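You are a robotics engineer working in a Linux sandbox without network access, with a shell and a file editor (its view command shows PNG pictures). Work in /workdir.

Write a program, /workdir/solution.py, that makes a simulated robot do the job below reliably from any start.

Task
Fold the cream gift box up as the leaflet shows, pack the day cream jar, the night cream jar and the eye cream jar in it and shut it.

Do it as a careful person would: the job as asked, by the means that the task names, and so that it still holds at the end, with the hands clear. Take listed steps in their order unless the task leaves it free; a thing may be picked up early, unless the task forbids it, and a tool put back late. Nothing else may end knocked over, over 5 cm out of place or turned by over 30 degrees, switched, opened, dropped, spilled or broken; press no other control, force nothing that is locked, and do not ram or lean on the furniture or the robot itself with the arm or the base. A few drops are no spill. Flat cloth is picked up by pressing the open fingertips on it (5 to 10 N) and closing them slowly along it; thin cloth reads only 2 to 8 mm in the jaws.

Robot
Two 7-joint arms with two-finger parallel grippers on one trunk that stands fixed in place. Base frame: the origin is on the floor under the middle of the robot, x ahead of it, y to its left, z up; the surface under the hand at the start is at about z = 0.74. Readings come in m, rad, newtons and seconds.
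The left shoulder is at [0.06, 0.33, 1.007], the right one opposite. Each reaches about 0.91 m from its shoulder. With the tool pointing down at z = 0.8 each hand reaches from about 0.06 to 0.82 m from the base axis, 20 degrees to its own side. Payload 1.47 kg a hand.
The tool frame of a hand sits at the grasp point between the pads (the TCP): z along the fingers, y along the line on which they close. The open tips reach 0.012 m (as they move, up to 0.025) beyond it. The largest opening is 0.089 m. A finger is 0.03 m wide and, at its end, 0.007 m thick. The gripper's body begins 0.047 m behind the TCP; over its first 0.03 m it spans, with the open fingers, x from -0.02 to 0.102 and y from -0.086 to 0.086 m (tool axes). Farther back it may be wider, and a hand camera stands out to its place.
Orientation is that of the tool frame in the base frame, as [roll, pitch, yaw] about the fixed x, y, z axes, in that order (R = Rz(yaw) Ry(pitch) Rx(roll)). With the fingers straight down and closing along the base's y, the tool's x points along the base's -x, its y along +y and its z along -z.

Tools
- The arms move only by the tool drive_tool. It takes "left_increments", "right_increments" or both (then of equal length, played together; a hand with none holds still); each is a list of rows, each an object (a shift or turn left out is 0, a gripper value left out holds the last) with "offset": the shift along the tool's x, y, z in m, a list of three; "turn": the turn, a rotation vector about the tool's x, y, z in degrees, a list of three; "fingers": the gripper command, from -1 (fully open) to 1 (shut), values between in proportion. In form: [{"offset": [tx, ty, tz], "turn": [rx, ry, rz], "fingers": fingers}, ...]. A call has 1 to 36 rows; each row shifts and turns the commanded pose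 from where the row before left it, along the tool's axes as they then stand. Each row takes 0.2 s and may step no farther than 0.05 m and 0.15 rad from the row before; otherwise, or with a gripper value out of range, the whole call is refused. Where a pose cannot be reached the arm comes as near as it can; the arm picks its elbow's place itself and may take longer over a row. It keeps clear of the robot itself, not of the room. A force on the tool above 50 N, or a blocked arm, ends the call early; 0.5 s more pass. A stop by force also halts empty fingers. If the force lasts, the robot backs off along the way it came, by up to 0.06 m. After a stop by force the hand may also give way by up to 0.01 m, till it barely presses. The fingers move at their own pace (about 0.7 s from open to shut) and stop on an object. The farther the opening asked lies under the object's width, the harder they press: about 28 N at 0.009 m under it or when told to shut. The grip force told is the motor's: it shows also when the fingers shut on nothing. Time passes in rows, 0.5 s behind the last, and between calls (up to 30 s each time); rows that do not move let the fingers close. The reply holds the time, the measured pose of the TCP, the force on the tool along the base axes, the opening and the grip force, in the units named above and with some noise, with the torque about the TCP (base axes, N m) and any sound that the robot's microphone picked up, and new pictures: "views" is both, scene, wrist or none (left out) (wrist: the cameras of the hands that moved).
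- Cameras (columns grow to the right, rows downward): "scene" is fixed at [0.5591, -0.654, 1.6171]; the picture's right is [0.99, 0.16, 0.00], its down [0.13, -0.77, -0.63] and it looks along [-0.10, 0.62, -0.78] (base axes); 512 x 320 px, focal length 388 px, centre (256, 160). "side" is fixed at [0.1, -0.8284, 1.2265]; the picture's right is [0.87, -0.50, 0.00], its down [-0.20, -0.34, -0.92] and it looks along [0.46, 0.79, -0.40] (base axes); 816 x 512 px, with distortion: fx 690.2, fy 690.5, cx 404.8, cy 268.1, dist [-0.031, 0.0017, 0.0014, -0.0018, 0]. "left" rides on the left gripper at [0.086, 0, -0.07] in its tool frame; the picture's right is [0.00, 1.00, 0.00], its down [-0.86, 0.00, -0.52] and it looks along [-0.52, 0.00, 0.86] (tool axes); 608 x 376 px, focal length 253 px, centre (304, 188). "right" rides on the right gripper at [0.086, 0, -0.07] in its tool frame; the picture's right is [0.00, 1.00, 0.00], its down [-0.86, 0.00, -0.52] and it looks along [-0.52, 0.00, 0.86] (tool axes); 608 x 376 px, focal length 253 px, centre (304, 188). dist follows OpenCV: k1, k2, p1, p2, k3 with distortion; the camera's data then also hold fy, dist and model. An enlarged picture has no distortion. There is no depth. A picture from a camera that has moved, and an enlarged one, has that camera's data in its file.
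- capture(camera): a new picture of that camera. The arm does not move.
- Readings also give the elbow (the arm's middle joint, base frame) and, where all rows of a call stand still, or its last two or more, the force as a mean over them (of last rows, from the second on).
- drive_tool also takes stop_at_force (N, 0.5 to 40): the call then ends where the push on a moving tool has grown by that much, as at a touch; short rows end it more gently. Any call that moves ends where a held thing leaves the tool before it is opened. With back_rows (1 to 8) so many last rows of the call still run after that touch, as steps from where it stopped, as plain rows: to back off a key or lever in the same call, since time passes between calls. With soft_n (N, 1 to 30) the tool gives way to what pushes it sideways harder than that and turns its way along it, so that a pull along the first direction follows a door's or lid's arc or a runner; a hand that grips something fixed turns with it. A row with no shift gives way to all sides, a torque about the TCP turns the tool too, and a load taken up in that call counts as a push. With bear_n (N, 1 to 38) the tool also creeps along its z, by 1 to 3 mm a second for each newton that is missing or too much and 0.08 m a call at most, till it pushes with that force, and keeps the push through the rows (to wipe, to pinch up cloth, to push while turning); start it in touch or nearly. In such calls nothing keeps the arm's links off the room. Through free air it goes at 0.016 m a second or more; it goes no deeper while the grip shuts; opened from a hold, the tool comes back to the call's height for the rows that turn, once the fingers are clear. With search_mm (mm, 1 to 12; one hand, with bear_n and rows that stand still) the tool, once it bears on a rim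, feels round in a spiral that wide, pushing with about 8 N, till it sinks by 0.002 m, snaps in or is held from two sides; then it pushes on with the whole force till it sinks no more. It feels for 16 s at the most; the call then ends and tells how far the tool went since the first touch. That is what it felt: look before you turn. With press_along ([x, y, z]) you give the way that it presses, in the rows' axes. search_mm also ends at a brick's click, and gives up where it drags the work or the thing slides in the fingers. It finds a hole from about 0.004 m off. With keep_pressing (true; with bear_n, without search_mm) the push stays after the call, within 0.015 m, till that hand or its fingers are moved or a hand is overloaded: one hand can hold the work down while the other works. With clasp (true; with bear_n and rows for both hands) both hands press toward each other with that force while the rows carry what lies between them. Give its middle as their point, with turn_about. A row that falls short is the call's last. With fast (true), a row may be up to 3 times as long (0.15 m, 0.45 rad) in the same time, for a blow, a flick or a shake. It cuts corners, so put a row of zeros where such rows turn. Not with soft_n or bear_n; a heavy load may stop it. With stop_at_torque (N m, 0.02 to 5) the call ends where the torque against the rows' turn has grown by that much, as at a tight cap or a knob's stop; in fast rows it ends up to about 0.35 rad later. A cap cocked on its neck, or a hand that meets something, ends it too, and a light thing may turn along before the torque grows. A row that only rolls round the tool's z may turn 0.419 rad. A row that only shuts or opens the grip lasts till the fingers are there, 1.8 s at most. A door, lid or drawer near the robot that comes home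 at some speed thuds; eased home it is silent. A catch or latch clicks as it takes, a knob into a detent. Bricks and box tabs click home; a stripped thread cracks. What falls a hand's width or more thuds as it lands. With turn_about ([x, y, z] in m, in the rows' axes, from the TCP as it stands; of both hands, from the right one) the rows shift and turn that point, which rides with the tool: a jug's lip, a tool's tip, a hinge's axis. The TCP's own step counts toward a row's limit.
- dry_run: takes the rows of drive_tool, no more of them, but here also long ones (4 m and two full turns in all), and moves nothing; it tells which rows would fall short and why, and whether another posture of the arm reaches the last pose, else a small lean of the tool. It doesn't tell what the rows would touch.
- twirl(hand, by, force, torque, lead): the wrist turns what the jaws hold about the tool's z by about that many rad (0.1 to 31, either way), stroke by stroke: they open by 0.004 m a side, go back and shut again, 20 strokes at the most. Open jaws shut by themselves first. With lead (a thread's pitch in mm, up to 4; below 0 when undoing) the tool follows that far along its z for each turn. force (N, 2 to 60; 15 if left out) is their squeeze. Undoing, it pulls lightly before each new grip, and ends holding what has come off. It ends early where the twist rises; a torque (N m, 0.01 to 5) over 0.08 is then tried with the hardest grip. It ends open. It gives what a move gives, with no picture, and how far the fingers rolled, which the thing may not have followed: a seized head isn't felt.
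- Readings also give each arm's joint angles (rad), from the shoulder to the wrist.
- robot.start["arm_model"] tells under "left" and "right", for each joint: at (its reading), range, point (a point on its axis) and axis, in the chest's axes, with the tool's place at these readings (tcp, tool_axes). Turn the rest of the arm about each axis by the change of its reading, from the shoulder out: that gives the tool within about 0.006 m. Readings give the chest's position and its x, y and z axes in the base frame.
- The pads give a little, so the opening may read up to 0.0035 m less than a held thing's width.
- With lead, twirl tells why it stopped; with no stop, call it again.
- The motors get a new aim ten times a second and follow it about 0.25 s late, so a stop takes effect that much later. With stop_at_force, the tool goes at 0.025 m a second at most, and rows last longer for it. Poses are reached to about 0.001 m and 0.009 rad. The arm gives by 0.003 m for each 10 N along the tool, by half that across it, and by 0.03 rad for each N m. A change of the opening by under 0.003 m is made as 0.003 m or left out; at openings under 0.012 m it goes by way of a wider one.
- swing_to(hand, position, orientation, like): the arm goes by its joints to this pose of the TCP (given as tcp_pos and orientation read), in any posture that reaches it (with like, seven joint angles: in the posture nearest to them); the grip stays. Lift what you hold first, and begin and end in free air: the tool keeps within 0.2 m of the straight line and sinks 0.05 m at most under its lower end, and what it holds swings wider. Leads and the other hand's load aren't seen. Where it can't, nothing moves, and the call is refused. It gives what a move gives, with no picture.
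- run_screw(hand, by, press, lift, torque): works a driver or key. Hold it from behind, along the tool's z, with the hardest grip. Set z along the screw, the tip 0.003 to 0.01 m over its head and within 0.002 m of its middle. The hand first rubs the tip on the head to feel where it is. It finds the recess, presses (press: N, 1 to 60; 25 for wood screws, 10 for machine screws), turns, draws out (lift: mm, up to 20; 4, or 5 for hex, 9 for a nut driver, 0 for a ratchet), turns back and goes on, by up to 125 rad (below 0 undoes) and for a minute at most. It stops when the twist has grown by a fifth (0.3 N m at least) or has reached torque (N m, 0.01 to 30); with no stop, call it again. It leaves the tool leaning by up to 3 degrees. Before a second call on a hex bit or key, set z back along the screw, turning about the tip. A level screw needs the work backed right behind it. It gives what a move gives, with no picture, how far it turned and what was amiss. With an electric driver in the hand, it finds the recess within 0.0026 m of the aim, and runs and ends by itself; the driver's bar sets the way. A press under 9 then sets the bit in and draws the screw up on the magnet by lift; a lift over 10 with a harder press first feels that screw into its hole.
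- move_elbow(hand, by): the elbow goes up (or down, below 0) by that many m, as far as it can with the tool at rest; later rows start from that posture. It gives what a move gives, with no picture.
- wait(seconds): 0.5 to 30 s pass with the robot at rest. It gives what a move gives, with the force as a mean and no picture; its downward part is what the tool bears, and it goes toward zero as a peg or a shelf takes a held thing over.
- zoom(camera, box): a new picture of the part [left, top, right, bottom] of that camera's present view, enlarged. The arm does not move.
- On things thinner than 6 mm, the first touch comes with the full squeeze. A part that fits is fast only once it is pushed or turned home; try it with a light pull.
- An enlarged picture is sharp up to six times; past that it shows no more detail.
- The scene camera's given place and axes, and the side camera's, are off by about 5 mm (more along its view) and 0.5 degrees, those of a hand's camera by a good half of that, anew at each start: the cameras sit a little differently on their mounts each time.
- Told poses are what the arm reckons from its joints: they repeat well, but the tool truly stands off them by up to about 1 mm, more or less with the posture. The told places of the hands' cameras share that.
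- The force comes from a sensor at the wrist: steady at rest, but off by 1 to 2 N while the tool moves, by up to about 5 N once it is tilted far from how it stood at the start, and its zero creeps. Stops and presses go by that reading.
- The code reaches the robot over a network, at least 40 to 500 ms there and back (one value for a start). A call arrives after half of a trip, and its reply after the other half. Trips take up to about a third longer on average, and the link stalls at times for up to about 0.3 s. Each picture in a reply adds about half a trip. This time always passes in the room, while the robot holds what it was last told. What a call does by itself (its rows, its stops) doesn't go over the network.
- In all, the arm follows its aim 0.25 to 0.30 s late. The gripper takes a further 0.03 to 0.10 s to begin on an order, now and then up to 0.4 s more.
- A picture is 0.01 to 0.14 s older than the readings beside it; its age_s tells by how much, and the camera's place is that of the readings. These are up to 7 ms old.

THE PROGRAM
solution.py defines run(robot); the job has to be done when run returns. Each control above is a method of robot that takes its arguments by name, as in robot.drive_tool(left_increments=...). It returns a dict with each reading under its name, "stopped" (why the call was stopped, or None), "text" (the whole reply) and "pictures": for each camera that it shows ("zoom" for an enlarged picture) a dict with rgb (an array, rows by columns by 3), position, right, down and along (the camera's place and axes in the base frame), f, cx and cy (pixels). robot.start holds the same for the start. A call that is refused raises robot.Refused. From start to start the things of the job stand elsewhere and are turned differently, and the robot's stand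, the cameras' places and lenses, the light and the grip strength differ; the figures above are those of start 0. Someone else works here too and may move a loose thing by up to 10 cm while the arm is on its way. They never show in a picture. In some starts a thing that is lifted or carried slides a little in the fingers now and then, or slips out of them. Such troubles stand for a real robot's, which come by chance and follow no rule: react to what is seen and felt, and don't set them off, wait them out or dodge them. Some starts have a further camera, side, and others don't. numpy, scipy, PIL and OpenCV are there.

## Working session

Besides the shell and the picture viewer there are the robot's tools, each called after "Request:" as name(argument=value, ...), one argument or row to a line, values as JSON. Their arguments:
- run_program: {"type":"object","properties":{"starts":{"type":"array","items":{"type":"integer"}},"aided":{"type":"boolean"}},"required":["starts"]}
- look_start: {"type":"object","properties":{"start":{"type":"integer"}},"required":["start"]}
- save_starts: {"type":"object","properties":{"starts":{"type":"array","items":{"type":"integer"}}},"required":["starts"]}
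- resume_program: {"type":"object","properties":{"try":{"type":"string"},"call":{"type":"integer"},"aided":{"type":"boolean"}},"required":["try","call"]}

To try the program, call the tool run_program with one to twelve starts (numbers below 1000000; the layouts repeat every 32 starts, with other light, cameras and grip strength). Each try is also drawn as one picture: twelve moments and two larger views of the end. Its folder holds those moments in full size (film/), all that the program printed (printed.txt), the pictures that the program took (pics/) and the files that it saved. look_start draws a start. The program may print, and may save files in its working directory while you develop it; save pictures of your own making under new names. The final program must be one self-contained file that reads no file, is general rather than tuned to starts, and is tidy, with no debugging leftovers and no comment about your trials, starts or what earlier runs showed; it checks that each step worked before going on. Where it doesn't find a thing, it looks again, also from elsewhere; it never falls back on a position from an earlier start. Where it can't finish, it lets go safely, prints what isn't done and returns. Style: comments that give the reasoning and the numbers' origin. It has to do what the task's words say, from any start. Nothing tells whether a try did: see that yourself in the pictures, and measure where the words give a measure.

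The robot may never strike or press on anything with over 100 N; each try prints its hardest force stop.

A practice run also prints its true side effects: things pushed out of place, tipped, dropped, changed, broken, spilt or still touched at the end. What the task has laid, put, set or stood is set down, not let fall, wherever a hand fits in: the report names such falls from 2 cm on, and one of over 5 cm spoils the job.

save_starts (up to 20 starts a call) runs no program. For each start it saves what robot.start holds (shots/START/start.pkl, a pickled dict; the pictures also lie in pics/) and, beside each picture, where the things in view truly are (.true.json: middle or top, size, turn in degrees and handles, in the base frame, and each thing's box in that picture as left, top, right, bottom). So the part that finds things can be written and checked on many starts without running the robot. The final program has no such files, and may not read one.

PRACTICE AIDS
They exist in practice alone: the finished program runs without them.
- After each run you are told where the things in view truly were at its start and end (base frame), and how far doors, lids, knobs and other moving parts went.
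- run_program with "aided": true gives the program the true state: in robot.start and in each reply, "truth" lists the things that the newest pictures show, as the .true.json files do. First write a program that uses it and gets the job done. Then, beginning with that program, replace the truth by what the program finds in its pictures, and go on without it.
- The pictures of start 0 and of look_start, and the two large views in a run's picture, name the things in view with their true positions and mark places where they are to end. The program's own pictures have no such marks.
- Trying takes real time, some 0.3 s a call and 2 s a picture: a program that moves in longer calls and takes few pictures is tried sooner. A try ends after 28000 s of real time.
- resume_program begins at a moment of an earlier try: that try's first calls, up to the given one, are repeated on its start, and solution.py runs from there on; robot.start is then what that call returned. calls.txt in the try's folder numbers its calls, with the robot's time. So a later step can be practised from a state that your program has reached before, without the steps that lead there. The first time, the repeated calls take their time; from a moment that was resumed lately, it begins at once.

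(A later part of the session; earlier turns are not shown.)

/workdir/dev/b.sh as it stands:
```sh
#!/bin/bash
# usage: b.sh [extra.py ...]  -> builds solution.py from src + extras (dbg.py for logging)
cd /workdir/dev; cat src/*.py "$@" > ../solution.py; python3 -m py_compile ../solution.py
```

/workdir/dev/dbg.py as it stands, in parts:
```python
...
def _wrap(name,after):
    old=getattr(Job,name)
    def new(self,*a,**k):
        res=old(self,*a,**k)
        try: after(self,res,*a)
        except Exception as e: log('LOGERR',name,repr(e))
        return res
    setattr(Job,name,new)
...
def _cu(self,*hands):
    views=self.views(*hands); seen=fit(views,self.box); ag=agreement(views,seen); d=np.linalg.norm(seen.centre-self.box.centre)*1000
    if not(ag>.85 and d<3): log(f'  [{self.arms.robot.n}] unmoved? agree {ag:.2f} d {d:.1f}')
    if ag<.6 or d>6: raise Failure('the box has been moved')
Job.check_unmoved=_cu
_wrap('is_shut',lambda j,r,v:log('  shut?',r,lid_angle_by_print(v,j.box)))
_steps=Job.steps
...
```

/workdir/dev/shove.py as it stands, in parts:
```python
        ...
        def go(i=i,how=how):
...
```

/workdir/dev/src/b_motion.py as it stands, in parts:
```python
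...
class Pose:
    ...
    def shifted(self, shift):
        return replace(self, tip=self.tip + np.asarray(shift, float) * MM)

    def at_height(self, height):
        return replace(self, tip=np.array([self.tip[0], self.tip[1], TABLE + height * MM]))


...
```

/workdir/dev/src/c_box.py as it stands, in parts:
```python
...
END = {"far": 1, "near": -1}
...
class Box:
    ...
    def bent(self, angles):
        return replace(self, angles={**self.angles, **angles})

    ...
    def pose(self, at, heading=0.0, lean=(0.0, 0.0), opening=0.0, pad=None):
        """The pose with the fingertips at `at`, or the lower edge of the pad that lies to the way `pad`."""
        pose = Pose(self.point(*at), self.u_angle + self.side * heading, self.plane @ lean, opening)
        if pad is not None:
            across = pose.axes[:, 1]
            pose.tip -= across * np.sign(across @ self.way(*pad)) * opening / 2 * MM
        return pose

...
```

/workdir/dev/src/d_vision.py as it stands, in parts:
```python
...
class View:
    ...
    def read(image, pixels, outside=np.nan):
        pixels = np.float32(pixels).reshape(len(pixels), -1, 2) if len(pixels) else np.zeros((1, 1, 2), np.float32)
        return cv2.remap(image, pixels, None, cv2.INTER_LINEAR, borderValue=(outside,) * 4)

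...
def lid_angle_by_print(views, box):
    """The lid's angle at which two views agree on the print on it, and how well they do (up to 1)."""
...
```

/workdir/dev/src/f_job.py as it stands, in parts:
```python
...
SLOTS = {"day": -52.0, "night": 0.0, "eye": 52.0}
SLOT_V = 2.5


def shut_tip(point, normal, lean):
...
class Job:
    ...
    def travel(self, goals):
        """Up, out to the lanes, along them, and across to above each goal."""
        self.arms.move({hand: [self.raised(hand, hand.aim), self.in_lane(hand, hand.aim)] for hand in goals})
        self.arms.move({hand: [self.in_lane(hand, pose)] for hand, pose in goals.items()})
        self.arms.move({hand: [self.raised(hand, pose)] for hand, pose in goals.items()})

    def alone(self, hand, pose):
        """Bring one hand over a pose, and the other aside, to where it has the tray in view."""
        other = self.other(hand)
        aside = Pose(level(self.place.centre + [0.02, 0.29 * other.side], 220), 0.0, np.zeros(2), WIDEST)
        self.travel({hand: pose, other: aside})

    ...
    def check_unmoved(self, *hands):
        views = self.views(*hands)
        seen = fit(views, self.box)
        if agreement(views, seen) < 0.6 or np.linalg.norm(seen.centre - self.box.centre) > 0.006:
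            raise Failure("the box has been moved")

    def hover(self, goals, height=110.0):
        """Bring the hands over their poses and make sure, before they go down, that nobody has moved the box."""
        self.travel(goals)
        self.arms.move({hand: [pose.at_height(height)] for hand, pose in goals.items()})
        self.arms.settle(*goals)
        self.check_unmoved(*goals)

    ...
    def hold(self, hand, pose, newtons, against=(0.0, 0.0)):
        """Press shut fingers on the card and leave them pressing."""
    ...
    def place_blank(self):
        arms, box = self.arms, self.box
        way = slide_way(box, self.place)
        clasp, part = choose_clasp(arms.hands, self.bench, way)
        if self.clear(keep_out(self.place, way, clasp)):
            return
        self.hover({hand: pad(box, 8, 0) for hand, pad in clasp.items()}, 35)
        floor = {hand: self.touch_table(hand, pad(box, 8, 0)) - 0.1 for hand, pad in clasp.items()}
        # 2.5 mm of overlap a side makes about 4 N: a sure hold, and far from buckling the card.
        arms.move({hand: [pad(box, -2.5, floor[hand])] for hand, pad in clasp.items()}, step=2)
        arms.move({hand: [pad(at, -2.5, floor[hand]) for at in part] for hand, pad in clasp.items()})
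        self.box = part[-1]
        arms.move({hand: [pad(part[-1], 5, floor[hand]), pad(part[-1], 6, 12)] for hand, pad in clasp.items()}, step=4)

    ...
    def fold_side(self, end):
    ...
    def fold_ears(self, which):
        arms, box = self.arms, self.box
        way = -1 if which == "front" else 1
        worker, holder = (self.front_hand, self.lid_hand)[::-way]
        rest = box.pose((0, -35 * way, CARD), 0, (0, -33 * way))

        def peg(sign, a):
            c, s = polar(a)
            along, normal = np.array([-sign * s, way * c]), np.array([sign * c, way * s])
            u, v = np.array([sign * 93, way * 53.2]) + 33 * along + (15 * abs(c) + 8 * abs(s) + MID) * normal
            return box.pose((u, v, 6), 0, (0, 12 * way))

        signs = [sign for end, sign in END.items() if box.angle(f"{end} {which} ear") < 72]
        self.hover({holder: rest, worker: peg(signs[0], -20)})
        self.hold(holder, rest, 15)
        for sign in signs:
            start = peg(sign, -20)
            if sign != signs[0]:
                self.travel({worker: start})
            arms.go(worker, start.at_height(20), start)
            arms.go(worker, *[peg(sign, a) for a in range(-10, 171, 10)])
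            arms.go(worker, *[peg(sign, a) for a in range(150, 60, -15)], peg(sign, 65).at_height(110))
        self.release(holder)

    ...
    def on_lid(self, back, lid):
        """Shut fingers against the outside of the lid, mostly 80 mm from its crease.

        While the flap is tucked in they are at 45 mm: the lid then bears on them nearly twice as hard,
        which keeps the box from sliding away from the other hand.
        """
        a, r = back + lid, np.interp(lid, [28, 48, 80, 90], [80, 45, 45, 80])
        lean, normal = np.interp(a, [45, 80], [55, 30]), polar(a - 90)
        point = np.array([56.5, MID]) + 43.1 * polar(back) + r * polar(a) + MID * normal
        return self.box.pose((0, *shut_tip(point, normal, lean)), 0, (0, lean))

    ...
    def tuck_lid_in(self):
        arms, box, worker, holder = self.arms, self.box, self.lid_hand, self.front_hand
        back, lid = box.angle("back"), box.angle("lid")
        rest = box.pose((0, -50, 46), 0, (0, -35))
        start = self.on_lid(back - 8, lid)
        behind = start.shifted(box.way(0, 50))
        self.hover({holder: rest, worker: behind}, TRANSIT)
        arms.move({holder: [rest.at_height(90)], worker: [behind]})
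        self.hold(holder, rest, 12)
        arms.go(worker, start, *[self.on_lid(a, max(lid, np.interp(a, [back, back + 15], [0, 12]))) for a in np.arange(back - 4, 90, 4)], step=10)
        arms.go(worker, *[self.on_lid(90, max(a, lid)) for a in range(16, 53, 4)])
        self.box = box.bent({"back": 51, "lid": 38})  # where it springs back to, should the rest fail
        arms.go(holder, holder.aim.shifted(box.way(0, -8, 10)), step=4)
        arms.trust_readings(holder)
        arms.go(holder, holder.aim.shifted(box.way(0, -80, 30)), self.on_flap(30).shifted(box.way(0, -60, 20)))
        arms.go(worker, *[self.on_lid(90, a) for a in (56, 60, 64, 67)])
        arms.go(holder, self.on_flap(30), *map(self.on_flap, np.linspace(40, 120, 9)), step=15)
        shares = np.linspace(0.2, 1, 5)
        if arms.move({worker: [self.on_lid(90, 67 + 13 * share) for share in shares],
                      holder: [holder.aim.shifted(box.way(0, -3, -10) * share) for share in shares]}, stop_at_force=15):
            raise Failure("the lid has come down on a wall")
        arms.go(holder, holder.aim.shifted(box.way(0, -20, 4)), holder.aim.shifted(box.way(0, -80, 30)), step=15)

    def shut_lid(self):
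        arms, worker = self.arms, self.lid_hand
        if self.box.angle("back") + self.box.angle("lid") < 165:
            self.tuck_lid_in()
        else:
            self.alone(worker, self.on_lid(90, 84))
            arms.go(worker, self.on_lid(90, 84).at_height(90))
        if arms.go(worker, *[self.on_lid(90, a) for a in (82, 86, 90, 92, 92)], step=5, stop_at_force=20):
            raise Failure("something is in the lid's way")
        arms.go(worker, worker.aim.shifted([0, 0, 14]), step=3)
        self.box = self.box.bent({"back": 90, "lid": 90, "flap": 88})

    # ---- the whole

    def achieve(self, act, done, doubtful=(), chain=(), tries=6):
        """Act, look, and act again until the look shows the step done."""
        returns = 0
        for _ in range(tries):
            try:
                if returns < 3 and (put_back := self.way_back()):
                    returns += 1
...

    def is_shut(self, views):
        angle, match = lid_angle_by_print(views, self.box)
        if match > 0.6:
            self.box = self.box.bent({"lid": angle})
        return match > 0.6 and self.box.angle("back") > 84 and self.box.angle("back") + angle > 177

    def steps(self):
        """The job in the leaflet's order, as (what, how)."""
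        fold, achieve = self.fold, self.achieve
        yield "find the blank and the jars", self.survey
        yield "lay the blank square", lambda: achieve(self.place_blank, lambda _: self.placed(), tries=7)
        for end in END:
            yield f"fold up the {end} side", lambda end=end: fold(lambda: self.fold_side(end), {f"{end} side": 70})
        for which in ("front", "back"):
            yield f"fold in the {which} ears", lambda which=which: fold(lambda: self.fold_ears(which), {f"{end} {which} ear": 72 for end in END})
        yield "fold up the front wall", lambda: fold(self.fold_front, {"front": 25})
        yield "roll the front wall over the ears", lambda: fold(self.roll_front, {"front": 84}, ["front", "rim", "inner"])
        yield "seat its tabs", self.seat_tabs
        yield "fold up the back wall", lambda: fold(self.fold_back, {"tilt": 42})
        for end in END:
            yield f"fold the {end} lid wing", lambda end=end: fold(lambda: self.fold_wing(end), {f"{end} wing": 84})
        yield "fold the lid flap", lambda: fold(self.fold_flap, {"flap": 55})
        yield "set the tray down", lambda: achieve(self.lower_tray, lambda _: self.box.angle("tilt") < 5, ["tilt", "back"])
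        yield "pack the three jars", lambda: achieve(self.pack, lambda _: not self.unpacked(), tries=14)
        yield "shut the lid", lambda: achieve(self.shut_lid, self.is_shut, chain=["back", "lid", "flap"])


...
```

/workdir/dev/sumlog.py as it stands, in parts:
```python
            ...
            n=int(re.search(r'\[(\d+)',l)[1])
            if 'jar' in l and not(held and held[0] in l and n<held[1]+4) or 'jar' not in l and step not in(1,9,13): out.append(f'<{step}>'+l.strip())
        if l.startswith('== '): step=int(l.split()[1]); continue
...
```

```bash
cd /workdir/dev; python3 - <<'E'
p='src/f_job.py'; s=open(p).read()
def rep(a,b):
    global s
    assert s.count(a)==1,(s.count(a),a)
    s=s.replace(a,b)
rep("""        signs = [sign for end, sign in END.items() if box.angle(f"{end} {which} ear") < 72]
        self.hover({holder: rest, worker: peg(signs[0], -20)})
        self.hold(holder, rest, 15)
        for sign in signs:
            start = peg(sign, -20)
            if sign != signs[0]:
                self.travel({worker: start})
            arms.go(worker, start.at_height(20), start)
            arms.go(worker, *[peg(sign, a) for a in range(-10, 171, 10)])
""","""        # A side that leans out by 20 degrees, with its ear splayed by 15, reaches 24 mm beyond its crease.
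        starts = {sign: peg(sign, -20).shifted(box.way(18 * sign, 0))
                  for end, sign in END.items() if box.angle(f"{end} {which} ear") < 72}
        self.hover({holder: rest, worker: next(iter(starts.values()))})
        self.hold(holder, rest, 15)
        for index, (sign, start) in enumerate(starts.items()):
            if index:
                self.travel({worker: start})
            arms.go(worker, start.at_height(60))
            arms.go(worker, start, step=12)
            arms.go(worker, *[peg(sign, a) for a in range(-20, 171, 10)], step=12)
""")
rep("""        arms, box = self.arms, self.box
        way = -1 if which == "front" else 1
""","""        arms, box = self.arms, self.box
        for end in END:
            if box.angle(f"{end} side") < 66 and max(box.angle(f"{end} {ear} ear") for ear in ("front", "back")) < 30:
                return self.fold_side(end)
        way = -1 if which == "front" else 1
""")
rep("np.interp(lid, [28, 48, 80, 90], [80, 45, 45, 80])","np.interp(lid, [28, 48], [80, 45])")
rep("""        arms.go(holder, holder.aim.shifted(box.way(0, -20, 4)), holder.aim.shifted(box.way(0, -80, 30)), step=15)
""","""        arms.go(holder, holder.aim.shifted(box.way(0, -20, 4)), holder.aim.shifted(box.way(0, -80, 30)), step=15)
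        self.press_lid(self.on_lid(90, 97))

    def press_lid(self, goal):
        arms, hand = self.arms, self.lid_hand
        arms.go(hand, goal, step=2, stop_at_force=15)
        arms.go(hand, hand.aim.shifted([0, 0, 16]), step=3)
        self.box = self.box.bent({"back": 90, "lid": 86, "flap": 88})
""")
a=s.index("    def shut_lid(self):"); b=s.index("    # ---- the whole")
s=s[:a]+"""    def shut_lid(self):
        if self.box.angle("back") + self.box.angle("lid") < TUCKED:
            return self.tuck_lid_in()
        top = self.box.pose((0, -25, 38))
        self.alone(self.lid_hand, top)
        self.hover({self.lid_hand: top})
        self.arms.go(self.lid_hand, top.at_height(70))
        self.press_lid(top)

"""+s[b:]
a=s.index("    def is_shut(self"); b=s.index("    def steps(self)")
s=s[:a]+"""    def lid_closure(self, views):
        \"\"\"The back wall's and the lid's angles together, 180 when it is shut; 0 where the print isn't seen to confirm it.\"\"\"
        angle, match = lid_angle_by_print(views, self.box)
        if match < 0.6 or self.box.angle("back") < 84:
            return 0.0
        self.box = self.box.bent({"lid": angle})
        return self.box.angle("back") + angle

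"""+s[b:]
rep("""        yield "shut the lid", lambda: achieve(self.shut_lid, self.is_shut, chain=["back", "lid", "flap"])
""","""        for what, least in (("tuck the lid in", TUCKED), ("press it home", 177)):
            yield what, lambda least=least: achieve(self.shut_lid, lambda views: self.lid_closure(views) > least, chain=["back", "lid", "flap"])
""")
rep("SLOT_V = 2.5\n","SLOT_V = 2.5\nTUCKED = 155.0\n")
rep("np.linalg.norm(seen.centre - self.box.centre) > 0.006","np.linalg.norm(seen.centre - self.box.centre) > 0.01")
open(p,'w').write(s)
s=open('dbg.py').read()
rep("if ag<.6 or d>6","if ag<.6 or d>10")
rep("_wrap('is_shut',","_wrap('lid_closure',")
open('dbg.py','w').write(s)
E
DOWN=12 python3 mock2.py 99 46 2>&1 | cut -c1-200 | grep -i "ear\|lid\|home\|Error\|Trace\|\[\["; ./b.sh dbg.py
```

```text
46 fold up the near side  t=201 hands 12 body/knuckle1/92 | table 30 left/carrier-1 | card 12 left/body/far back ear/85 | reach 646 left/97
46 fold in the front ears t=245 hands 23 body/body/116 | table 25 left/carrier-1 | card 1 right/carrier-1/far front ear/109 | reach 679 right/102
46 fold in the back ears  t=290 hands 23 body/body/139 | table 25 right/carrier1 | card 2 left/carrier1/near back ear/139 | reach 697 left/125
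46 fold the far lid wing  t=508 hands 16 body/body/240 | table 34 left/carrier-1 | card 11 left/cam/far side/238 | reach 694 left/229
46 fold the near lid wing t=558 hands 7 body/block/260 | table 34 left/carrier1 | card 11 left/cam/near side/258 | reach 689 right/250
46 fold the lid flap      t=600 hands 14 knuckle1/knuckle-1/279 | table 29 left/carrier-1 | card 12 right/body/rim/274 | reach 622 right/287
46 tuck the lid in        t=747 hands 45 rib1/plate-1/372 | table 52 right/knuckle1 | card -31 left/body/flap/372 | reach 603 left/377
46 press it home          t=770 hands 127 knuckle1/knuckle-1/391 | table 76 left/carrier-1 | card 29 left/carrier1/rim/388 | reach 661 left/381
('fold in the front ears', 108, 'right') (np.float64(8.9), 'plate1', 'far front ear', "{'side': 70, 'ear': -14}")
('fold in the front ears', 115, 'right') (np.float64(8.9), 'plate1', 'near front ear', "{'side': 70, 'ear': -14}")
('fold in the back ears', 131, 'left') (np.float64(10.0), 'plate-1', 'far back ear', "{'side': 70, 'ear': -14}")
('fold in the back ears', 138, 'left') (np.float64(10.0), 'plate-1', 'near back ear', "{'side': 70, 'ear': -14}")
('roll the front wall over the ears', 179, 'right') (np.float64(6.6), 'plate-1', 'inner', "{'side': 70, 'ear': -14}")
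('roll the front wall over the ears', 181, 'right') (np.float64(-8.3), 'carrier21', 'inner', "{'side': 70, 'ear': -14}")
('roll the front wall over the ears', 182, 'right') (np.float64(7.4), 'knuckle1', 'inner', "{'side': 70, 'ear': -14}")
('set the tray down', 301, 'left') (np.float64(-12.4), 'knuckle-1', 'front', "{'side': 70, 'ear': -14}")
('pack the three jars', 319, 'left') (np.float64(3.1), 'carrier1', 'rim', "{'side': 70, 'ear': -14}")
('pack the three jars', 336, 'right') (np.float64(3.1), 'carrier1', 'rim', "{'side': 70, 'ear': -14}")
('pack the three jars', 353, 'right') (np.float64(3.1), 'carrier1', 'rim', "{'side': 70, 'ear': -14}")
('tuck the lid in', 364, 'right') (np.float64(0.2), 'plate1', 'front', "{'side': 70, 'ear': -14}")
('tuck the lid in', 370, 'left') (np.float64(-27.9), 'body', 'flap', "{'side': 70, 'ear': -14}")
('tuck the lid in', 372, 'right') (np.float64(2.3), 'rib1', 'rim', "{'side': 70, 'ear': -14}")
('press it home', 388, 'left') (np.float64(6.8), 'rib1', 'lid', "{'side': 70, 'ear': -14}")
[[10.0, -219.0], [154.0, -84.0], [154.0, 84.0], [142.0, 170.0], [10.0, 286.0], [-10.0, 286.0], [-142.0, 170.0], [-154.0, 84.0], [-154.0, -84.0], [-10.0, -219.0]]
```

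Request:
run_program(
  starts=[10,19,20,21,22,24],
  aided=true,
)

```text
start 10: the program ran to its end; ended at 902 s after 495 calls; force stops 1, the hardest at 52 N; side effects: none; picture: runs/046_start10/film.png
truly, at the start (base frame, m): cream gift box middle [0.468, 0.014, 0.741], turned 96.0 degrees; day cream jar middle [0.596, 0.217, 0.752], turned -9.0 degrees; cream gift box inside top [0.466, 0.013, 0.743], turned 96.0 degrees; night cream jar middle [0.662, -0.208, 0.752], turned 103.0 degrees; eye cream jar middle [0.389, -0.161, 0.752], turned 87.0 degrees; cream gift box right front ear middle [0.537, 0.134, 0.741], turned to -0.0 degrees (shut 90.0, open 0.0); cream gift box right side middle [0.457, 0.126, 0.741], turned to 0.0 degrees (shut 90.0, open 0.0); cream gift box right back ear middle [0.38, 0.118, 0.741], turned to 0.0 degrees (shut 90.0, open 0.0); cream gift box front wall middle [0.546, 0.021, 0.741], turned to -0.0 degrees (shut 90.0, open 0.0); cream gift box wall top middle [0.571, 0.024, 0.741], turned to -0.0 degrees (shut 90.0, open 0.0); cream gift box right lid wing middle [0.305, 0.1, 0.741], turned to 0.0 degrees (shut 90.0, open 0.0); cream gift box inner wall middle [0.595, 0.026, 0.741], turned to -0.0 degrees (shut 90.0, open 0.0); cream gift box left back ear middle [0.402, -0.106, 0.741], turned to 0.0 degrees (shut 90.0, open 0.0); cream gift box left side middle [0.479, -0.099, 0.741], turned to 0.0 degrees (shut 90.0, open 0.0); cream gift box back wall middle [0.39, 0.006, 0.741], turned to -0.0 degrees (shut 90.0, open 0.0); cream gift box left lid wing middle [0.325, -0.104, 0.741], turned to 0.0 degrees (shut 90.0, open 0.0)
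truly, at the end (base frame, m): cream gift box middle [0.49, 0.04, 0.741], turned -179.0 degrees; day cream jar middle [0.438, 0.038, 0.755], turned -8.0 degrees; cream gift box inside top [0.49, 0.039, 0.743], turned -179.0 degrees; night cream jar middle [0.491, 0.036, 0.755], turned 59.0 degrees; eye cream jar middle [0.542, 0.039, 0.755], turned 87.0 degrees; cream gift box wall top middle [0.49, 0.094, 0.785], turned to 83.1 degrees (shut 90.0, open 0.0); cream gift box front wall middle [0.49, 0.097, 0.763], turned to 89.3 degrees (shut 90.0, open 0.0); cream gift box inner wall middle [0.49, 0.09, 0.764], turned to 95.9 degrees (shut 90.0, open 0.0); cream gift box left front ear middle [0.554, 0.095, 0.763], turned to 89.5 degrees (shut 90.0, open 0.0); cream gift box lid flap middle [0.49, 0.086, 0.761], turned to 83.4 degrees (shut 90.0, open 0.0); cream gift box lid middle [0.49, 0.033, 0.781], turned to 96.1 degrees (shut 90.0, open 0.0); cream gift box back wall middle [0.491, -0.017, 0.763], turned to 87.3 degrees (shut 90.0, open 0.0); cream gift box right front ear middle [0.425, 0.093, 0.763], turned to 89.5 degrees (shut 90.0, open 0.0); cream gift box left back ear middle [0.558, -0.012, 0.763], turned to 89.5 degrees (shut 90.0, open 0.0); cream gift box left lid wing middle [0.578, 0.036, 0.766], turned to 89.2 degrees (shut 90.0, open 0.0); cream gift box left side middle [0.582, 0.041, 0.763], turned to 89.8 degrees (shut 90.0, open 0.0)
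truly, parts that move: cream gift box right front ear turns from 90 (shut) to 0 (open) degrees: -0 at the start, -25.4 to 172 on the way, 89.5 at the end; cream gift box right side turns from 90 (shut) to 0 (open) degrees: 0 at the start, -0.1 to 145.1 on the way, 89.8 at the end; cream gift box right back ear turns from 90 (shut) to 0 (open) degrees: 0 at the start, -25.4 to 170.6 on the way, 89.5 at the end; cream gift box front wall turns from 90 (shut) to 0 (open) degrees: -0 at the start, -0 to 90.5 on the way, 89.3 at the end; cream gift box wall top turns from 90 (shut) to 0 (open) degrees: -0 at the start, -0 to 97.7 on the way, 83.1 at the end; cream gift box right lid wing turns from 90 (shut) to 0 (open) degrees: 0 at the start, 0 to 154.6 on the way, 91.6 at the end; cream gift box inner wall turns from 90 (shut) to 0 (open) degrees: -0 at the start, -1.3 to 108.7 on the way, 95.9 at the end; cream gift box left back ear turns from 90 (shut) to 0 (open) degrees: 0 at the start, -10.9 to 167 on the way, 89.5 at the end
Starting this step anew: stopped in row 7 (right hand): the force on the tool passed its limit at 52 N (the readings are from after the stop); the commanded pose is now the measured one
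The box is folded, packed and shut.

start 19: the program ran to its end; ended at 918 s after 437 calls; force stops 0; side effects: none; picture: runs/046_start19/film.png
truly, at the start (base frame, m): cream gift box middle [0.519, -0.091, 0.741], turned -26.0 degrees; day cream jar middle [0.553, 0.19, 0.752], turned 19.0 degrees; cream gift box inside top [0.52, -0.09, 0.743], turned -26.0 degrees; night cream jar middle [0.715, -0.371, 0.752], turned -47.0 degrees; eye cream jar middle [0.746, -0.196, 0.752], turned 26.0 degrees; cream gift box left lid wing middle [0.494, 0.092, 0.741], turned to 0.0 degrees (shut 90.0, open 0.0); cream gift box left back ear middle [0.452, 0.028, 0.741], turned to 0.0 degrees (shut 90.0, open 0.0); cream gift box left side middle [0.417, -0.042, 0.741], turned to 0.0 degrees (shut 90.0, open 0.0); cream gift box lid middle [0.585, 0.045, 0.741], turned to -0.0 degrees (shut 90.0, open 0.0); cream gift box inner wall middle [0.463, -0.206, 0.741], turned to 0.0 degrees (shut 90.0, open 0.0); cream gift box back wall middle [0.553, -0.021, 0.741], turned to -0.0 degrees (shut 90.0, open 0.0); cream gift box wall top middle [0.474, -0.184, 0.741], turned to -0.0 degrees (shut 90.0, open 0.0); cream gift box lid flap middle [0.615, 0.107, 0.741], turned to 0.0 degrees (shut 90.0, open 0.0); cream gift box front wall middle [0.485, -0.162, 0.741], turned to -0.0 degrees (shut 90.0, open 0.0); cream gift box left front ear middle [0.383, -0.114, 0.741], turned to -0.0 degrees (shut 90.0, open 0.0); cream gift box right front ear middle [0.586, -0.213, 0.741], turned to -0.0 degrees (shut 90.0, open 0.0)
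truly, at the end (base frame, m): cream gift box middle [0.526, -0.044, 0.741], turned -2.0 degrees; day cream jar middle [0.473, -0.042, 0.755], turned 17.0 degrees; cream gift box inside top [0.526, -0.043, 0.743], turned -2.0 degrees; night cream jar middle [0.53, -0.042, 0.755], turned -48.0 degrees; eye cream jar middle [0.581, -0.044, 0.755], turned 25.0 degrees; cream gift box wall top middle [0.525, -0.098, 0.785], turned to 82.8 degrees (shut 90.0, open 0.0); cream gift box front wall middle [0.524, -0.101, 0.763], turned to 89.4 degrees (shut 90.0, open 0.0); cream gift box inner wall middle [0.525, -0.094, 0.764], turned to 96.2 degrees (shut 90.0, open 0.0); cream gift box right front ear middle [0.589, -0.099, 0.763], turned to 89.5 degrees (shut 90.0, open 0.0); cream gift box lid flap middle [0.525, -0.089, 0.761], turned to 83.3 degrees (shut 90.0, open 0.0); cream gift box lid middle [0.526, -0.037, 0.781], turned to 96.2 degrees (shut 90.0, open 0.0); cream gift box left front ear middle [0.46, -0.096, 0.763], turned to 89.5 degrees (shut 90.0, open 0.0); cream gift box back wall middle [0.528, 0.013, 0.763], turned to 87.3 degrees (shut 90.0, open 0.0); cream gift box right back ear middle [0.595, 0.007, 0.763], turned to 89.5 degrees (shut 90.0, open 0.0); cream gift box right lid wing middle [0.613, -0.041, 0.766], turned to 89.2 degrees (shut 90.0, open 0.0); cream gift box right side middle [0.618, -0.047, 0.763], turned to 89.8 degrees (shut 90.0, open 0.0)
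truly, parts that move: cream gift box left lid wing turns from 90 (shut) to 0 (open) degrees: 0 at the start, 0 to 150.1 on the way, 89.1 at the end; cream gift box left back ear turns from 90 (shut) to 0 (open) degrees: 0 at the start, -11.3 to 172 on the way, 89.5 at the end; cream gift box left side turns from 90 (shut) to 0 (open) degrees: 0 at the start, 0 to 139.8 on the way, 89.8 at the end; cream gift box lid turns from 90 (shut) to 0 (open) degrees: -0 at the start, -0.3 to 96.2 on the way, 96.2 at the end; cream gift box inner wall turns from 90 (shut) to 0 (open) degrees: 0 at the start, -1.5 to 108.2 on the way, 96.2 at the end; cream gift box back wall turns from 90 (shut) to 0 (open) degrees: -0 at the start, -0 to 90.6 on the way, 87.3 at the end; cream gift box wall top turns from 90 (shut) to 0 (open) degrees: -0 at the start, -0 to 98.3 on the way, 82.8 at the end; cream gift box lid flap turns from 90 (shut) to 0 (open) degrees: 0 at the start, 0 to 139.6 on the way, 83.3 at the end
The box is folded, packed and shut.

start 20: the program ran to its end; ended at 916 s after 514 calls; force stops 0; side effects: none; picture: runs/046_start20/film.png
truly, at the start (base frame, m): cream gift box middle [0.644, -0.052, 0.741], turned 64.0 degrees; day cream jar middle [0.484, 0.153, 0.752], turned -3.0 degrees; cream gift box inside top [0.643, -0.052, 0.743], turned 64.0 degrees; night cream jar middle [0.604, -0.223, 0.752], turned -130.0 degrees; eye cream jar middle [0.475, -0.316, 0.752], turned -123.0 degrees; cream gift box lid flap middle [0.447, 0.045, 0.741], turned to 0.0 degrees (shut 90.0, open 0.0); cream gift box lid middle [0.508, 0.015, 0.741], turned to -0.0 degrees (shut 90.0, open 0.0); cream gift box right lid wing middle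 [0.552, 0.108, 0.741], turned to 0.0 degrees (shut 90.0, open 0.0); cream gift box back wall middle [0.574, -0.018, 0.741], turned to -0.0 degrees (shut 90.0, open 0.0); cream gift box left lid wing middle [0.461, -0.076, 0.741], turned to 0.0 degrees (shut 90.0, open 0.0); cream gift box right back ear middle [0.625, 0.083, 0.741], turned to 0.0 degrees (shut 90.0, open 0.0); cream gift box left back ear middle [0.524, -0.119, 0.741], turned to 0.0 degrees (shut 90.0, open 0.0); cream gift box right side middle [0.694, 0.049, 0.741], turned to 0.0 degrees (shut 90.0, open 0.0); cream gift box left side middle [0.594, -0.154, 0.741], turned to 0.0 degrees (shut 90.0, open 0.0); cream gift box front wall middle [0.714, -0.087, 0.741], turned to -0.0 degrees (shut 90.0, open 0.0); cream gift box right front ear middle [0.766, 0.013, 0.741], turned to -0.0 degrees (shut 90.0, open 0.0)
truly, at the end (base frame, m): cream gift box middle [0.526, -0.044, 0.741], turned -2.0 degrees; day cream jar middle [0.472, -0.041, 0.755], turned -10.0 degrees; cream gift box inside top [0.526, -0.042, 0.743], turned -2.0 degrees; night cream jar middle [0.526, -0.043, 0.755], turned -136.0 degrees; eye cream jar middle [0.579, -0.046, 0.755], turned -120.0 degrees; cream gift box wall top middle [0.524, -0.098, 0.785], turned to 83.9 degrees (shut 90.0, open 0.0); cream gift box front wall middle [0.524, -0.101, 0.763], turned to 89.3 degrees (shut 90.0, open 0.0); cream gift box inner wall middle [0.524, -0.094, 0.764], turned to 95.1 degrees (shut 90.0, open 0.0); cream gift box right front ear middle [0.589, -0.1, 0.763], turned to 89.5 degrees (shut 90.0, open 0.0); cream gift box lid flap middle [0.525, -0.089, 0.762], turned to 83.8 degrees (shut 90.0, open 0.0); cream gift box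 lid middle [0.527, -0.037, 0.782], turned to 95.7 degrees (shut 90.0, open 0.0); cream gift box left front ear middle [0.46, -0.095, 0.763], turned to 89.5 degrees (shut 90.0, open 0.0); cream gift box back wall middle [0.529, 0.013, 0.763], turned to 87.3 degrees (shut 90.0, open 0.0); cream gift box right back ear middle [0.596, 0.007, 0.763], turned to 89.3 degrees (shut 90.0, open 0.0); cream gift box right lid wing middle [0.613, -0.042, 0.766], turned to 90.2 degrees (shut 90.0, open 0.0); cream gift box right side middle [0.618, -0.048, 0.763], turned to 89.8 degrees (shut 90.0, open 0.0)
truly, parts that move: cream gift box lid flap turns from 90 (shut) to 0 (open) degrees: 0 at the start, 0 to 141.1 on the way, 83.8 at the end; cream gift box lid turns from 90 (shut) to 0 (open) degrees: -0 at the start, -0.2 to 95.7 on the way, 95.7 at the end; cream gift box right lid wing turns from 90 (shut) to 0 (open) degrees: 0 at the start, 0 to 152.2 on the way, 90.2 at the end; cream gift box back wall turns from 90 (shut) to 0 (open) degrees: -0 at the start, -0.2 to 90.6 on the way, 87.3 at the end; cream gift box left lid wing turns from 90 (shut) to 0 (open) degrees: 0 at the start, 0 to 153.7 on the way, 91.1 at the end; cream gift box right back ear turns from 90 (shut) to 0 (open) degrees: 0 at the start, -10.6 to 167.1 on the way, 89.3 at the end; cream gift box left back ear turns from 90 (shut) to 0 (open) degrees: 0 at the start, -23.4 to 171.8 on the way, 89.3 at the end; cream gift box right side turns from 90 (shut) to 0 (open) degrees: 0 at the start, -0.2 to 139.4 on the way, 89.8 at the end
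Starting this step anew: stopped in row 11 (left hand): the held thing left the tool; the commanded pose is now the measured one
Starting this step anew: the night cream jar isn't in the fingers
The box is folded, packed and shut.

start 21: the program ran to its end; ended at 1093 s after 523 calls; force stops 0; side effects: none; picture: runs/046_start21/film.png
truly, at the start (base frame, m): cream gift box middle [0.518, 0.026, 0.741], turned -113.0 degrees; day cream jar middle [0.428, 0.188, 0.752], turned -157.0 degrees; cream gift box inside top [0.519, 0.026, 0.743], turned -113.0 degrees; night cream jar middle [0.654, -0.18, 0.752], turned 109.0 degrees; eye cream jar middle [0.554, -0.244, 0.752], turned -144.0 degrees; cream gift box left front ear middle [0.488, 0.162, 0.741], turned to -0.0 degrees (shut 90.0, open 0.0); cream gift box left side middle [0.562, 0.13, 0.741], turned to 0.0 degrees (shut 90.0, open 0.0); cream gift box inner wall middle [0.4, 0.076, 0.741], turned to -0.0 degrees (shut 90.0, open 0.0); cream gift box wall top middle [0.423, 0.067, 0.741], turned to -0.0 degrees (shut 90.0, open 0.0); cream gift box front wall middle [0.446, 0.057, 0.741], turned to -0.0 degrees (shut 90.0, open 0.0); cream gift box right side middle [0.473, -0.078, 0.741], turned to 0.0 degrees (shut 90.0, open 0.0); cream gift box left back ear middle [0.633, 0.1, 0.741], turned to 0.0 degrees (shut 90.0, open 0.0); cream gift box right front ear middle [0.399, -0.046, 0.741], turned to -0.0 degrees (shut 90.0, open 0.0); cream gift box right back ear middle [0.545, -0.108, 0.741], turned to 0.0 degrees (shut 90.0, open 0.0); cream gift box back wall middle [0.59, -0.005, 0.741], turned to -0.0 degrees (shut 90.0, open 0.0); cream gift box right lid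 wing middle [0.619, -0.128, 0.741], turned to 0.0 degrees (shut 90.0, open 0.0)
truly, at the end (base frame, m): cream gift box middle [0.529, 0.036, 0.741], turned -180.0 degrees; day cream jar middle [0.476, 0.032, 0.755], turned -155.0 degrees; cream gift box inside top [0.529, 0.034, 0.743], turned -180.0 degrees; night cream jar middle [0.529, 0.032, 0.755], turned 109.0 degrees; eye cream jar middle [0.582, 0.033, 0.755], turned -144.0 degrees; cream gift box wall top middle [0.528, 0.089, 0.785], turned to 83.8 degrees (shut 90.0, open 0.0); cream gift box front wall middle [0.528, 0.092, 0.763], turned to 89.3 degrees (shut 90.0, open 0.0); cream gift box inner wall middle [0.528, 0.085, 0.764], turned to 95.2 degrees (shut 90.0, open 0.0); cream gift box left front ear middle [0.593, 0.089, 0.763], turned to 89.5 degrees (shut 90.0, open 0.0); cream gift box lid flap middle [0.528, 0.081, 0.761], turned to 83.2 degrees (shut 90.0, open 0.0); cream gift box back wall middle [0.529, -0.022, 0.763], turned to 87.3 degrees (shut 90.0, open 0.0); cream gift box lid middle [0.529, 0.029, 0.781], turned to 96.3 degrees (shut 90.0, open 0.0); cream gift box right front ear middle [0.464, 0.089, 0.763], turned to 89.5 degrees (shut 90.0, open 0.0); cream gift box left back ear middle [0.596, -0.017, 0.763], turned to 89.5 degrees (shut 90.0, open 0.0); cream gift box right back ear middle [0.462, -0.018, 0.763], turned to 89.5 degrees (shut 90.0, open 0.0); cream gift box left lid wing middle [0.615, 0.031, 0.766], turned to 90.8 degrees (shut 90.0, open 0.0)
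truly, parts that move: cream gift box left front ear turns from 90 (shut) to 0 (open) degrees: -0 at the start, -10.7 to 168.2 on the way, 89.5 at the end; cream gift box left side turns from 90 (shut) to 0 (open) degrees: 0 at the start, -0.1 to 139.5 on the way, 89.9 at the end; cream gift box inner wall turns from 90 (shut) to 0 (open) degrees: -0 at the start, -1.4 to 109.1 on the way, 95.2 at the end; cream gift box wall top turns from 90 (shut) to 0 (open) degrees: -0 at the start, -0 to 97.9 on the way, 83.8 at the end; cream gift box front wall turns from 90 (shut) to 0 (open) degrees: -0 at the start, -0 to 90.5 on the way, 89.3 at the end; cream gift box right side turns from 90 (shut) to 0 (open) degrees: 0 at the start, -0.1 to 143.3 on the way, 89.9 at the end; cream gift box left back ear turns from 90 (shut) to 0 (open) degrees: 0 at the start, -10.7 to 168.1 on the way, 89.5 at the end; cream gift box right front ear turns from 90 (shut) to 0 (open) degrees: -0 at the start, -20.5 to 172 on the way, 89.5 at the end
The box is folded, packed and shut.

start 22: the program ran to its end; ended at 1008 s after 458 calls; force stops 0; side effects: none; picture: runs/046_start22/film.png
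truly, at the start (base frame, m): cream gift box middle [0.559, -0.015, 0.741], turned -77.0 degrees; day cream jar middle [0.62, 0.182, 0.752], turned -7.0 degrees; cream gift box inside top [0.561, -0.014, 0.743], turned -77.0 degrees; night cream jar middle [0.461, -0.355, 0.752], turned 109.0 degrees; eye cream jar middle [0.686, -0.22, 0.752], turned 116.0 degrees; cream gift box right front ear middle [0.505, -0.143, 0.741], turned to -0.0 degrees (shut 90.0, open 0.0); cream gift box left front ear middle [0.456, 0.078, 0.741], turned to -0.0 degrees (shut 90.0, open 0.0); cream gift box left side middle [0.534, 0.096, 0.741], turned to 0.0 degrees (shut 90.0, open 0.0); cream gift box right side middle [0.584, -0.125, 0.741], turned to 0.0 degrees (shut 90.0, open 0.0); cream gift box inner wall middle [0.434, -0.043, 0.741], turned to -0.0 degrees (shut 90.0, open 0.0); cream gift box wall top middle [0.458, -0.037, 0.741], turned to -0.0 degrees (shut 90.0, open 0.0); cream gift box left back ear middle [0.61, 0.112, 0.741], turned to 0.0 degrees (shut 90.0, open 0.0); cream gift box front wall middle [0.482, -0.032, 0.741], turned to -0.0 degrees (shut 90.0, open 0.0); cream gift box right back ear middle [0.659, -0.108, 0.741], turned to 0.0 degrees (shut 90.0, open 0.0); cream gift box back wall middle [0.635, 0.002, 0.741], turned to -0.0 degrees (shut 90.0, open 0.0); cream gift box left lid wing middle [0.687, 0.119, 0.741], turned to 0.0 degrees (shut 90.0, open 0.0)
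truly, at the end (base frame, m): cream gift box middle [0.528, -0.034, 0.741], turned 0.0 degrees; day cream jar middle [0.474, -0.031, 0.755], turned -8.0 degrees; cream gift box inside top [0.528, -0.033, 0.743], turned 0.0 degrees; night cream jar middle [0.531, -0.032, 0.755], turned 109.0 degrees; eye cream jar middle [0.58, -0.034, 0.755], turned 115.0 degrees; cream gift box wall top middle [0.527, -0.088, 0.785], turned to 83.0 degrees (shut 90.0, open 0.0); cream gift box front wall middle [0.527, -0.091, 0.763], turned to 89.3 degrees (shut 90.0, open 0.0); cream gift box inner wall middle [0.527, -0.084, 0.764], turned to 96.0 degrees (shut 90.0, open 0.0); cream gift box right front ear middle [0.592, -0.088, 0.763], turned to 89.5 degrees (shut 90.0, open 0.0); cream gift box lid flap middle [0.527, -0.08, 0.761], turned to 83.4 degrees (shut 90.0, open 0.0); cream gift box back wall middle [0.528, 0.023, 0.763], turned to 87.3 degrees (shut 90.0, open 0.0); cream gift box lid middle [0.528, -0.027, 0.781], turned to 96.1 degrees (shut 90.0, open 0.0); cream gift box right back ear middle [0.595, 0.018, 0.763], turned to 89.4 degrees (shut 90.0, open 0.0); cream gift box left front ear middle [0.463, -0.087, 0.763], turned to 89.5 degrees (shut 90.0, open 0.0); cream gift box left back ear middle [0.461, 0.02, 0.763], turned to 89.4 degrees (shut 90.0, open 0.0); cream gift box right lid wing middle [0.614, -0.03, 0.766], turned to 91.9 degrees (shut 90.0, open 0.0)
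truly, parts that move: cream gift box right front ear turns from 90 (shut) to 0 (open) degrees: -0 at the start, -11.8 to 167.5 on the way, 89.5 at the end; cream gift box left front ear turns from 90 (shut) to 0 (open) degrees: -0 at the start, -20.7 to 171.4 on the way, 89.5 at the end; cream gift box left side turns from 90 (shut) to 0 (open) degrees: 0 at the start, -0.1 to 143.3 on the way, 89.8 at the end; cream gift box right side turns from 90 (shut) to 0 (open) degrees: 0 at the start, -0.1 to 140 on the way, 89.8 at the end; cream gift box inner wall turns from 90 (shut) to 0 (open) degrees: -0 at the start, -1.5 to 108.7 on the way, 96 at the end; cream gift box wall top turns from 90 (shut) to 0 (open) degrees: -0 at the start, -0 to 97.9 on the way, 83 at the end; cream gift box left back ear turns from 90 (shut) to 0 (open) degrees: 0 at the start, -20.6 to 172 on the way, 89.4 at the end; cream gift box front wall turns from 90 (shut) to 0 (open) degrees: -0 at the start, -0 to 90.4 on the way, 89.3 at the end
The box is folded, packed and shut.

start 24: the program ran to its end; ended at 983 s after 489 calls; force stops 0; side effects: none; picture: runs/046_start24/film.png
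truly, at the start (base frame, m): cream gift box middle [0.593, 0.087, 0.741], turned 139.0 degrees; day cream jar middle [0.502, 0.242, 0.752], turned -106.0 degrees; cream gift box inside top [0.592, 0.086, 0.743], turned 139.0 degrees; night cream jar middle [0.503, -0.244, 0.752], turned 49.0 degrees; eye cream jar middle [0.653, -0.26, 0.752], turned -103.0 degrees; cream gift box right side middle [0.508, 0.162, 0.741], turned to 0.0 degrees (shut 90.0, open 0.0); cream gift box right front ear middle [0.561, 0.222, 0.741], turned to -0.0 degrees (shut 90.0, open 0.0); cream gift box right back ear middle [0.457, 0.103, 0.741], turned to 0.0 degrees (shut 90.0, open 0.0); cream gift box right lid wing middle [0.415, 0.039, 0.741], turned to 0.0 degrees (shut 90.0, open 0.0); cream gift box front wall middle [0.645, 0.146, 0.741], turned to -0.0 degrees (shut 90.0, open 0.0); cream gift box back wall middle [0.542, 0.028, 0.741], turned to -0.0 degrees (shut 90.0, open 0.0); cream gift box wall top middle [0.661, 0.165, 0.741], turned to -0.0 degrees (shut 90.0, open 0.0); cream gift box inner wall middle [0.677, 0.184, 0.741], turned to 0.0 degrees (shut 90.0, open 0.0); cream gift box lid middle [0.494, -0.027, 0.741], turned to -0.0 degrees (shut 90.0, open 0.0); cream gift box lid flap middle [0.449, -0.078, 0.741], turned to 0.0 degrees (shut 90.0, open 0.0); cream gift box left lid wing middle [0.57, -0.096, 0.741], turned to 0.0 degrees (shut 90.0, open 0.0)
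truly, at the end (base frame, m): cream gift box middle [0.531, 0.043, 0.741], turned -179.0 degrees; day cream jar middle [0.481, 0.041, 0.755], turned -105.0 degrees; cream gift box inside top [0.531, 0.041, 0.743], turned -179.0 degrees; night cream jar middle [0.528, 0.042, 0.755], turned 45.0 degrees; eye cream jar middle [0.581, 0.042, 0.755], turned -101.0 degrees; cream gift box wall top middle [0.53, 0.096, 0.785], turned to 83.8 degrees (shut 90.0, open 0.0); cream gift box front wall middle [0.53, 0.1, 0.763], turned to 89.3 degrees (shut 90.0, open 0.0); cream gift box inner wall middle [0.53, 0.092, 0.764], turned to 95.1 degrees (shut 90.0, open 0.0); cream gift box left front ear middle [0.594, 0.097, 0.763], turned to 89.5 degrees (shut 90.0, open 0.0); cream gift box lid flap middle [0.53, 0.088, 0.761], turned to 83.4 degrees (shut 90.0, open 0.0); cream gift box lid middle [0.531, 0.036, 0.781], turned to 96.1 degrees (shut 90.0, open 0.0); cream gift box right front ear middle [0.466, 0.095, 0.763], turned to 89.5 degrees (shut 90.0, open 0.0); cream gift box back wall middle [0.532, -0.015, 0.763], turned to 87.3 degrees (shut 90.0, open 0.0); cream gift box left back ear middle [0.599, -0.01, 0.763], turned to 89.4 degrees (shut 90.0, open 0.0); cream gift box right back ear middle [0.465, -0.012, 0.763], turned to 89.4 degrees (shut 90.0, open 0.0); cream gift box left lid wing middle [0.618, 0.039, 0.766], turned to 90.0 degrees (shut 90.0, open 0.0)
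truly, parts that move: cream gift box right side turns from 90 (shut) to 0 (open) degrees: 0 at the start, 0 to 143.2 on the way, 89.8 at the end; cream gift box right front ear turns from 90 (shut) to 0 (open) degrees: -0 at the start, -20.3 to 172 on the way, 89.5 at the end; cream gift box right back ear turns from 90 (shut) to 0 (open) degrees: 0 at the start, -20.3 to 169.9 on the way, 89.4 at the end; cream gift box right lid wing turns from 90 (shut) to 0 (open) degrees: 0 at the start, 0 to 153.2 on the way, 91 at the end; cream gift box front wall turns from 90 (shut) to 0 (open) degrees: -0 at the start, -0.1 to 90.5 on the way, 89.3 at the end; cream gift box back wall turns from 90 (shut) to 0 (open) degrees: -0 at the start, -0 to 90.6 on the way, 87.3 at the end; cream gift box wall top turns from 90 (shut) to 0 (open) degrees: -0 at the start, -0 to 106.5 on the way, 83.8 at the end; cream gift box inner wall turns from 90 (shut) to 0 (open) degrees: 0 at the start, -3.6 to 108.3 on the way, 95.1 at the end
The box is folded, packed and shut.
```

```bash
cd /workdir/dev
sed -i "s/if 'jar' in l and not(held and held\[0\] in l and n<held\[1\]+4)/if 'jar' in l and not(held and held[0] in l and n<held[1]+9)/" sumlog.py; python3 sumlog.py 046 | cut -c1-1100
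```

```text
046_start10 looks {1: 2, 11: 2, 14: 3} minagree (0.95, 3) off 0.7 -2.5 3.0 0.8 0.2 0.0 0.3 end ['[490.   38.6] -89.6'] | edge 0.254 | click@8 | <10>[270] joints left [ 3.  -0.5 -2.   1.9 -0.4  0.8 -1. ] | <11>[299] joints left [ 3.1 -1.1 -2.1  1.5 -0.9  0.9  1.1] | <11>[306] STOP stopped in row 7 (right hand): the force on the tool passed its limit at 52 N (the readings are from after the stop); the commanded pose is | <11>!! Starting this step anew: stopped in row 7 (right hand): the force on the tool passed its limit at 52 N (the readings are from after the stop); the  | <11>[325] joints left [ 3.  -1.1 -2.1  1.6 -0.9  0.8  1.1] | <12>[351] joints left [ 2.9 -1.  -2.1  1.9 -1.   0.7  1.3] | <13>[373] unmoved? agree 0.89 d 3.2 | shut?177.587.5,0.96547 | <16>[487] unmoved? agree 0.71 d 2.0 | shut?184.094.0,0.95142
046_start19 looks {1: 2, 14: 3} minagree (0.93, 15) off 2.0 0.0 2.7 0.4 -0.6 0.9 end ['[524.8 -44.3] 88.3'] | edge 0.349 | <3>[83] unmoved? agree 0.84 d 1.7 | click@7 | <10>[239] unmoved? agree 0.85 d 1.2 | shut?175.085.0,0.94718 | <16>[429] unmoved? agree 0.77 d 2.7 | shut?183.593.5,0.96266
046_start20 looks {1: 2, 14: 5} minagree (0.86, 4) off 0.4 -2.1 2.1 0.6 -0.2 0.9 end ['[526.5 -42.9] 87.8'] | edge 0.354 | click@8 | <14>[381] STOP stopped in row 11 (left hand): the held thing left the tool; the commanded pose is now the measured one | <14>!! Starting this step anew: stopped in row 11 (left hand): the held thing left the tool; the commanded pose is now the measured one | <14>[416] moved night cream jar [0.614, -0.26, 0.752] [0.584, -0.305, 0.752] -130.0 0 | <14>!! Starting this step anew: the night cream jar isn't in the fingers | shut?174.584.5,0.96206 | <16>[506] unmoved? agree 0.72 d 0.2 | shut?183.593.5,0.94506
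046_start21 looks {1: 2, 7: 2, 14: 3} minagree (0.97, 7) off 2.0 -2.1 2.9 1.4 -1.0 0.1 end ['[527.6  35. ] -89.8'] | edge 0.349 | <7>[246] unmoved? agree 0.81 d 0.7 | click@8 | shut?175.085.0,0.97665 | <16>[515] unmoved? agree 0.71 d 3.2 | shut?184.594.5,0.94777
046_start22 looks {1: 2, 14: 3} minagree (0.97, 3) off 0.8 -1.8 1.7 1.4 -1.5 0.5 end ['[527.  -35.5] 89.4'] | edge 0.349 | click@8 | shut?177.087.0,0.94813 | shut?184.094.0,0.96304
046_start24 looks {1: 2, 7: 2, 14: 3} minagree (0.88, 7) off 0.8 -0.7 2.0 0.4 -0.4 0.9 end ['[531.7  43.2] -88.8'] | edge 0.354 | <1>[19] moved night cream jar [0.503, -0.244, 0.752] [0.449, -0.248, 0.752] 44.0 0 | <1>[20] moved night cream jar [0.449, -0.248, 0.752] [0.413, -0.251, 0.752] 43.0 0 | <7>[238] unmoved? agree 0.76 d 0.2 | click@7 | <12>[339] unmoved? agree 0.84 d 0.3 | shut?177.087.0,0.97301 | <16>[481] unmoved? agree 0.73 d 3.0 | shut?184.094.0,0.96531
```

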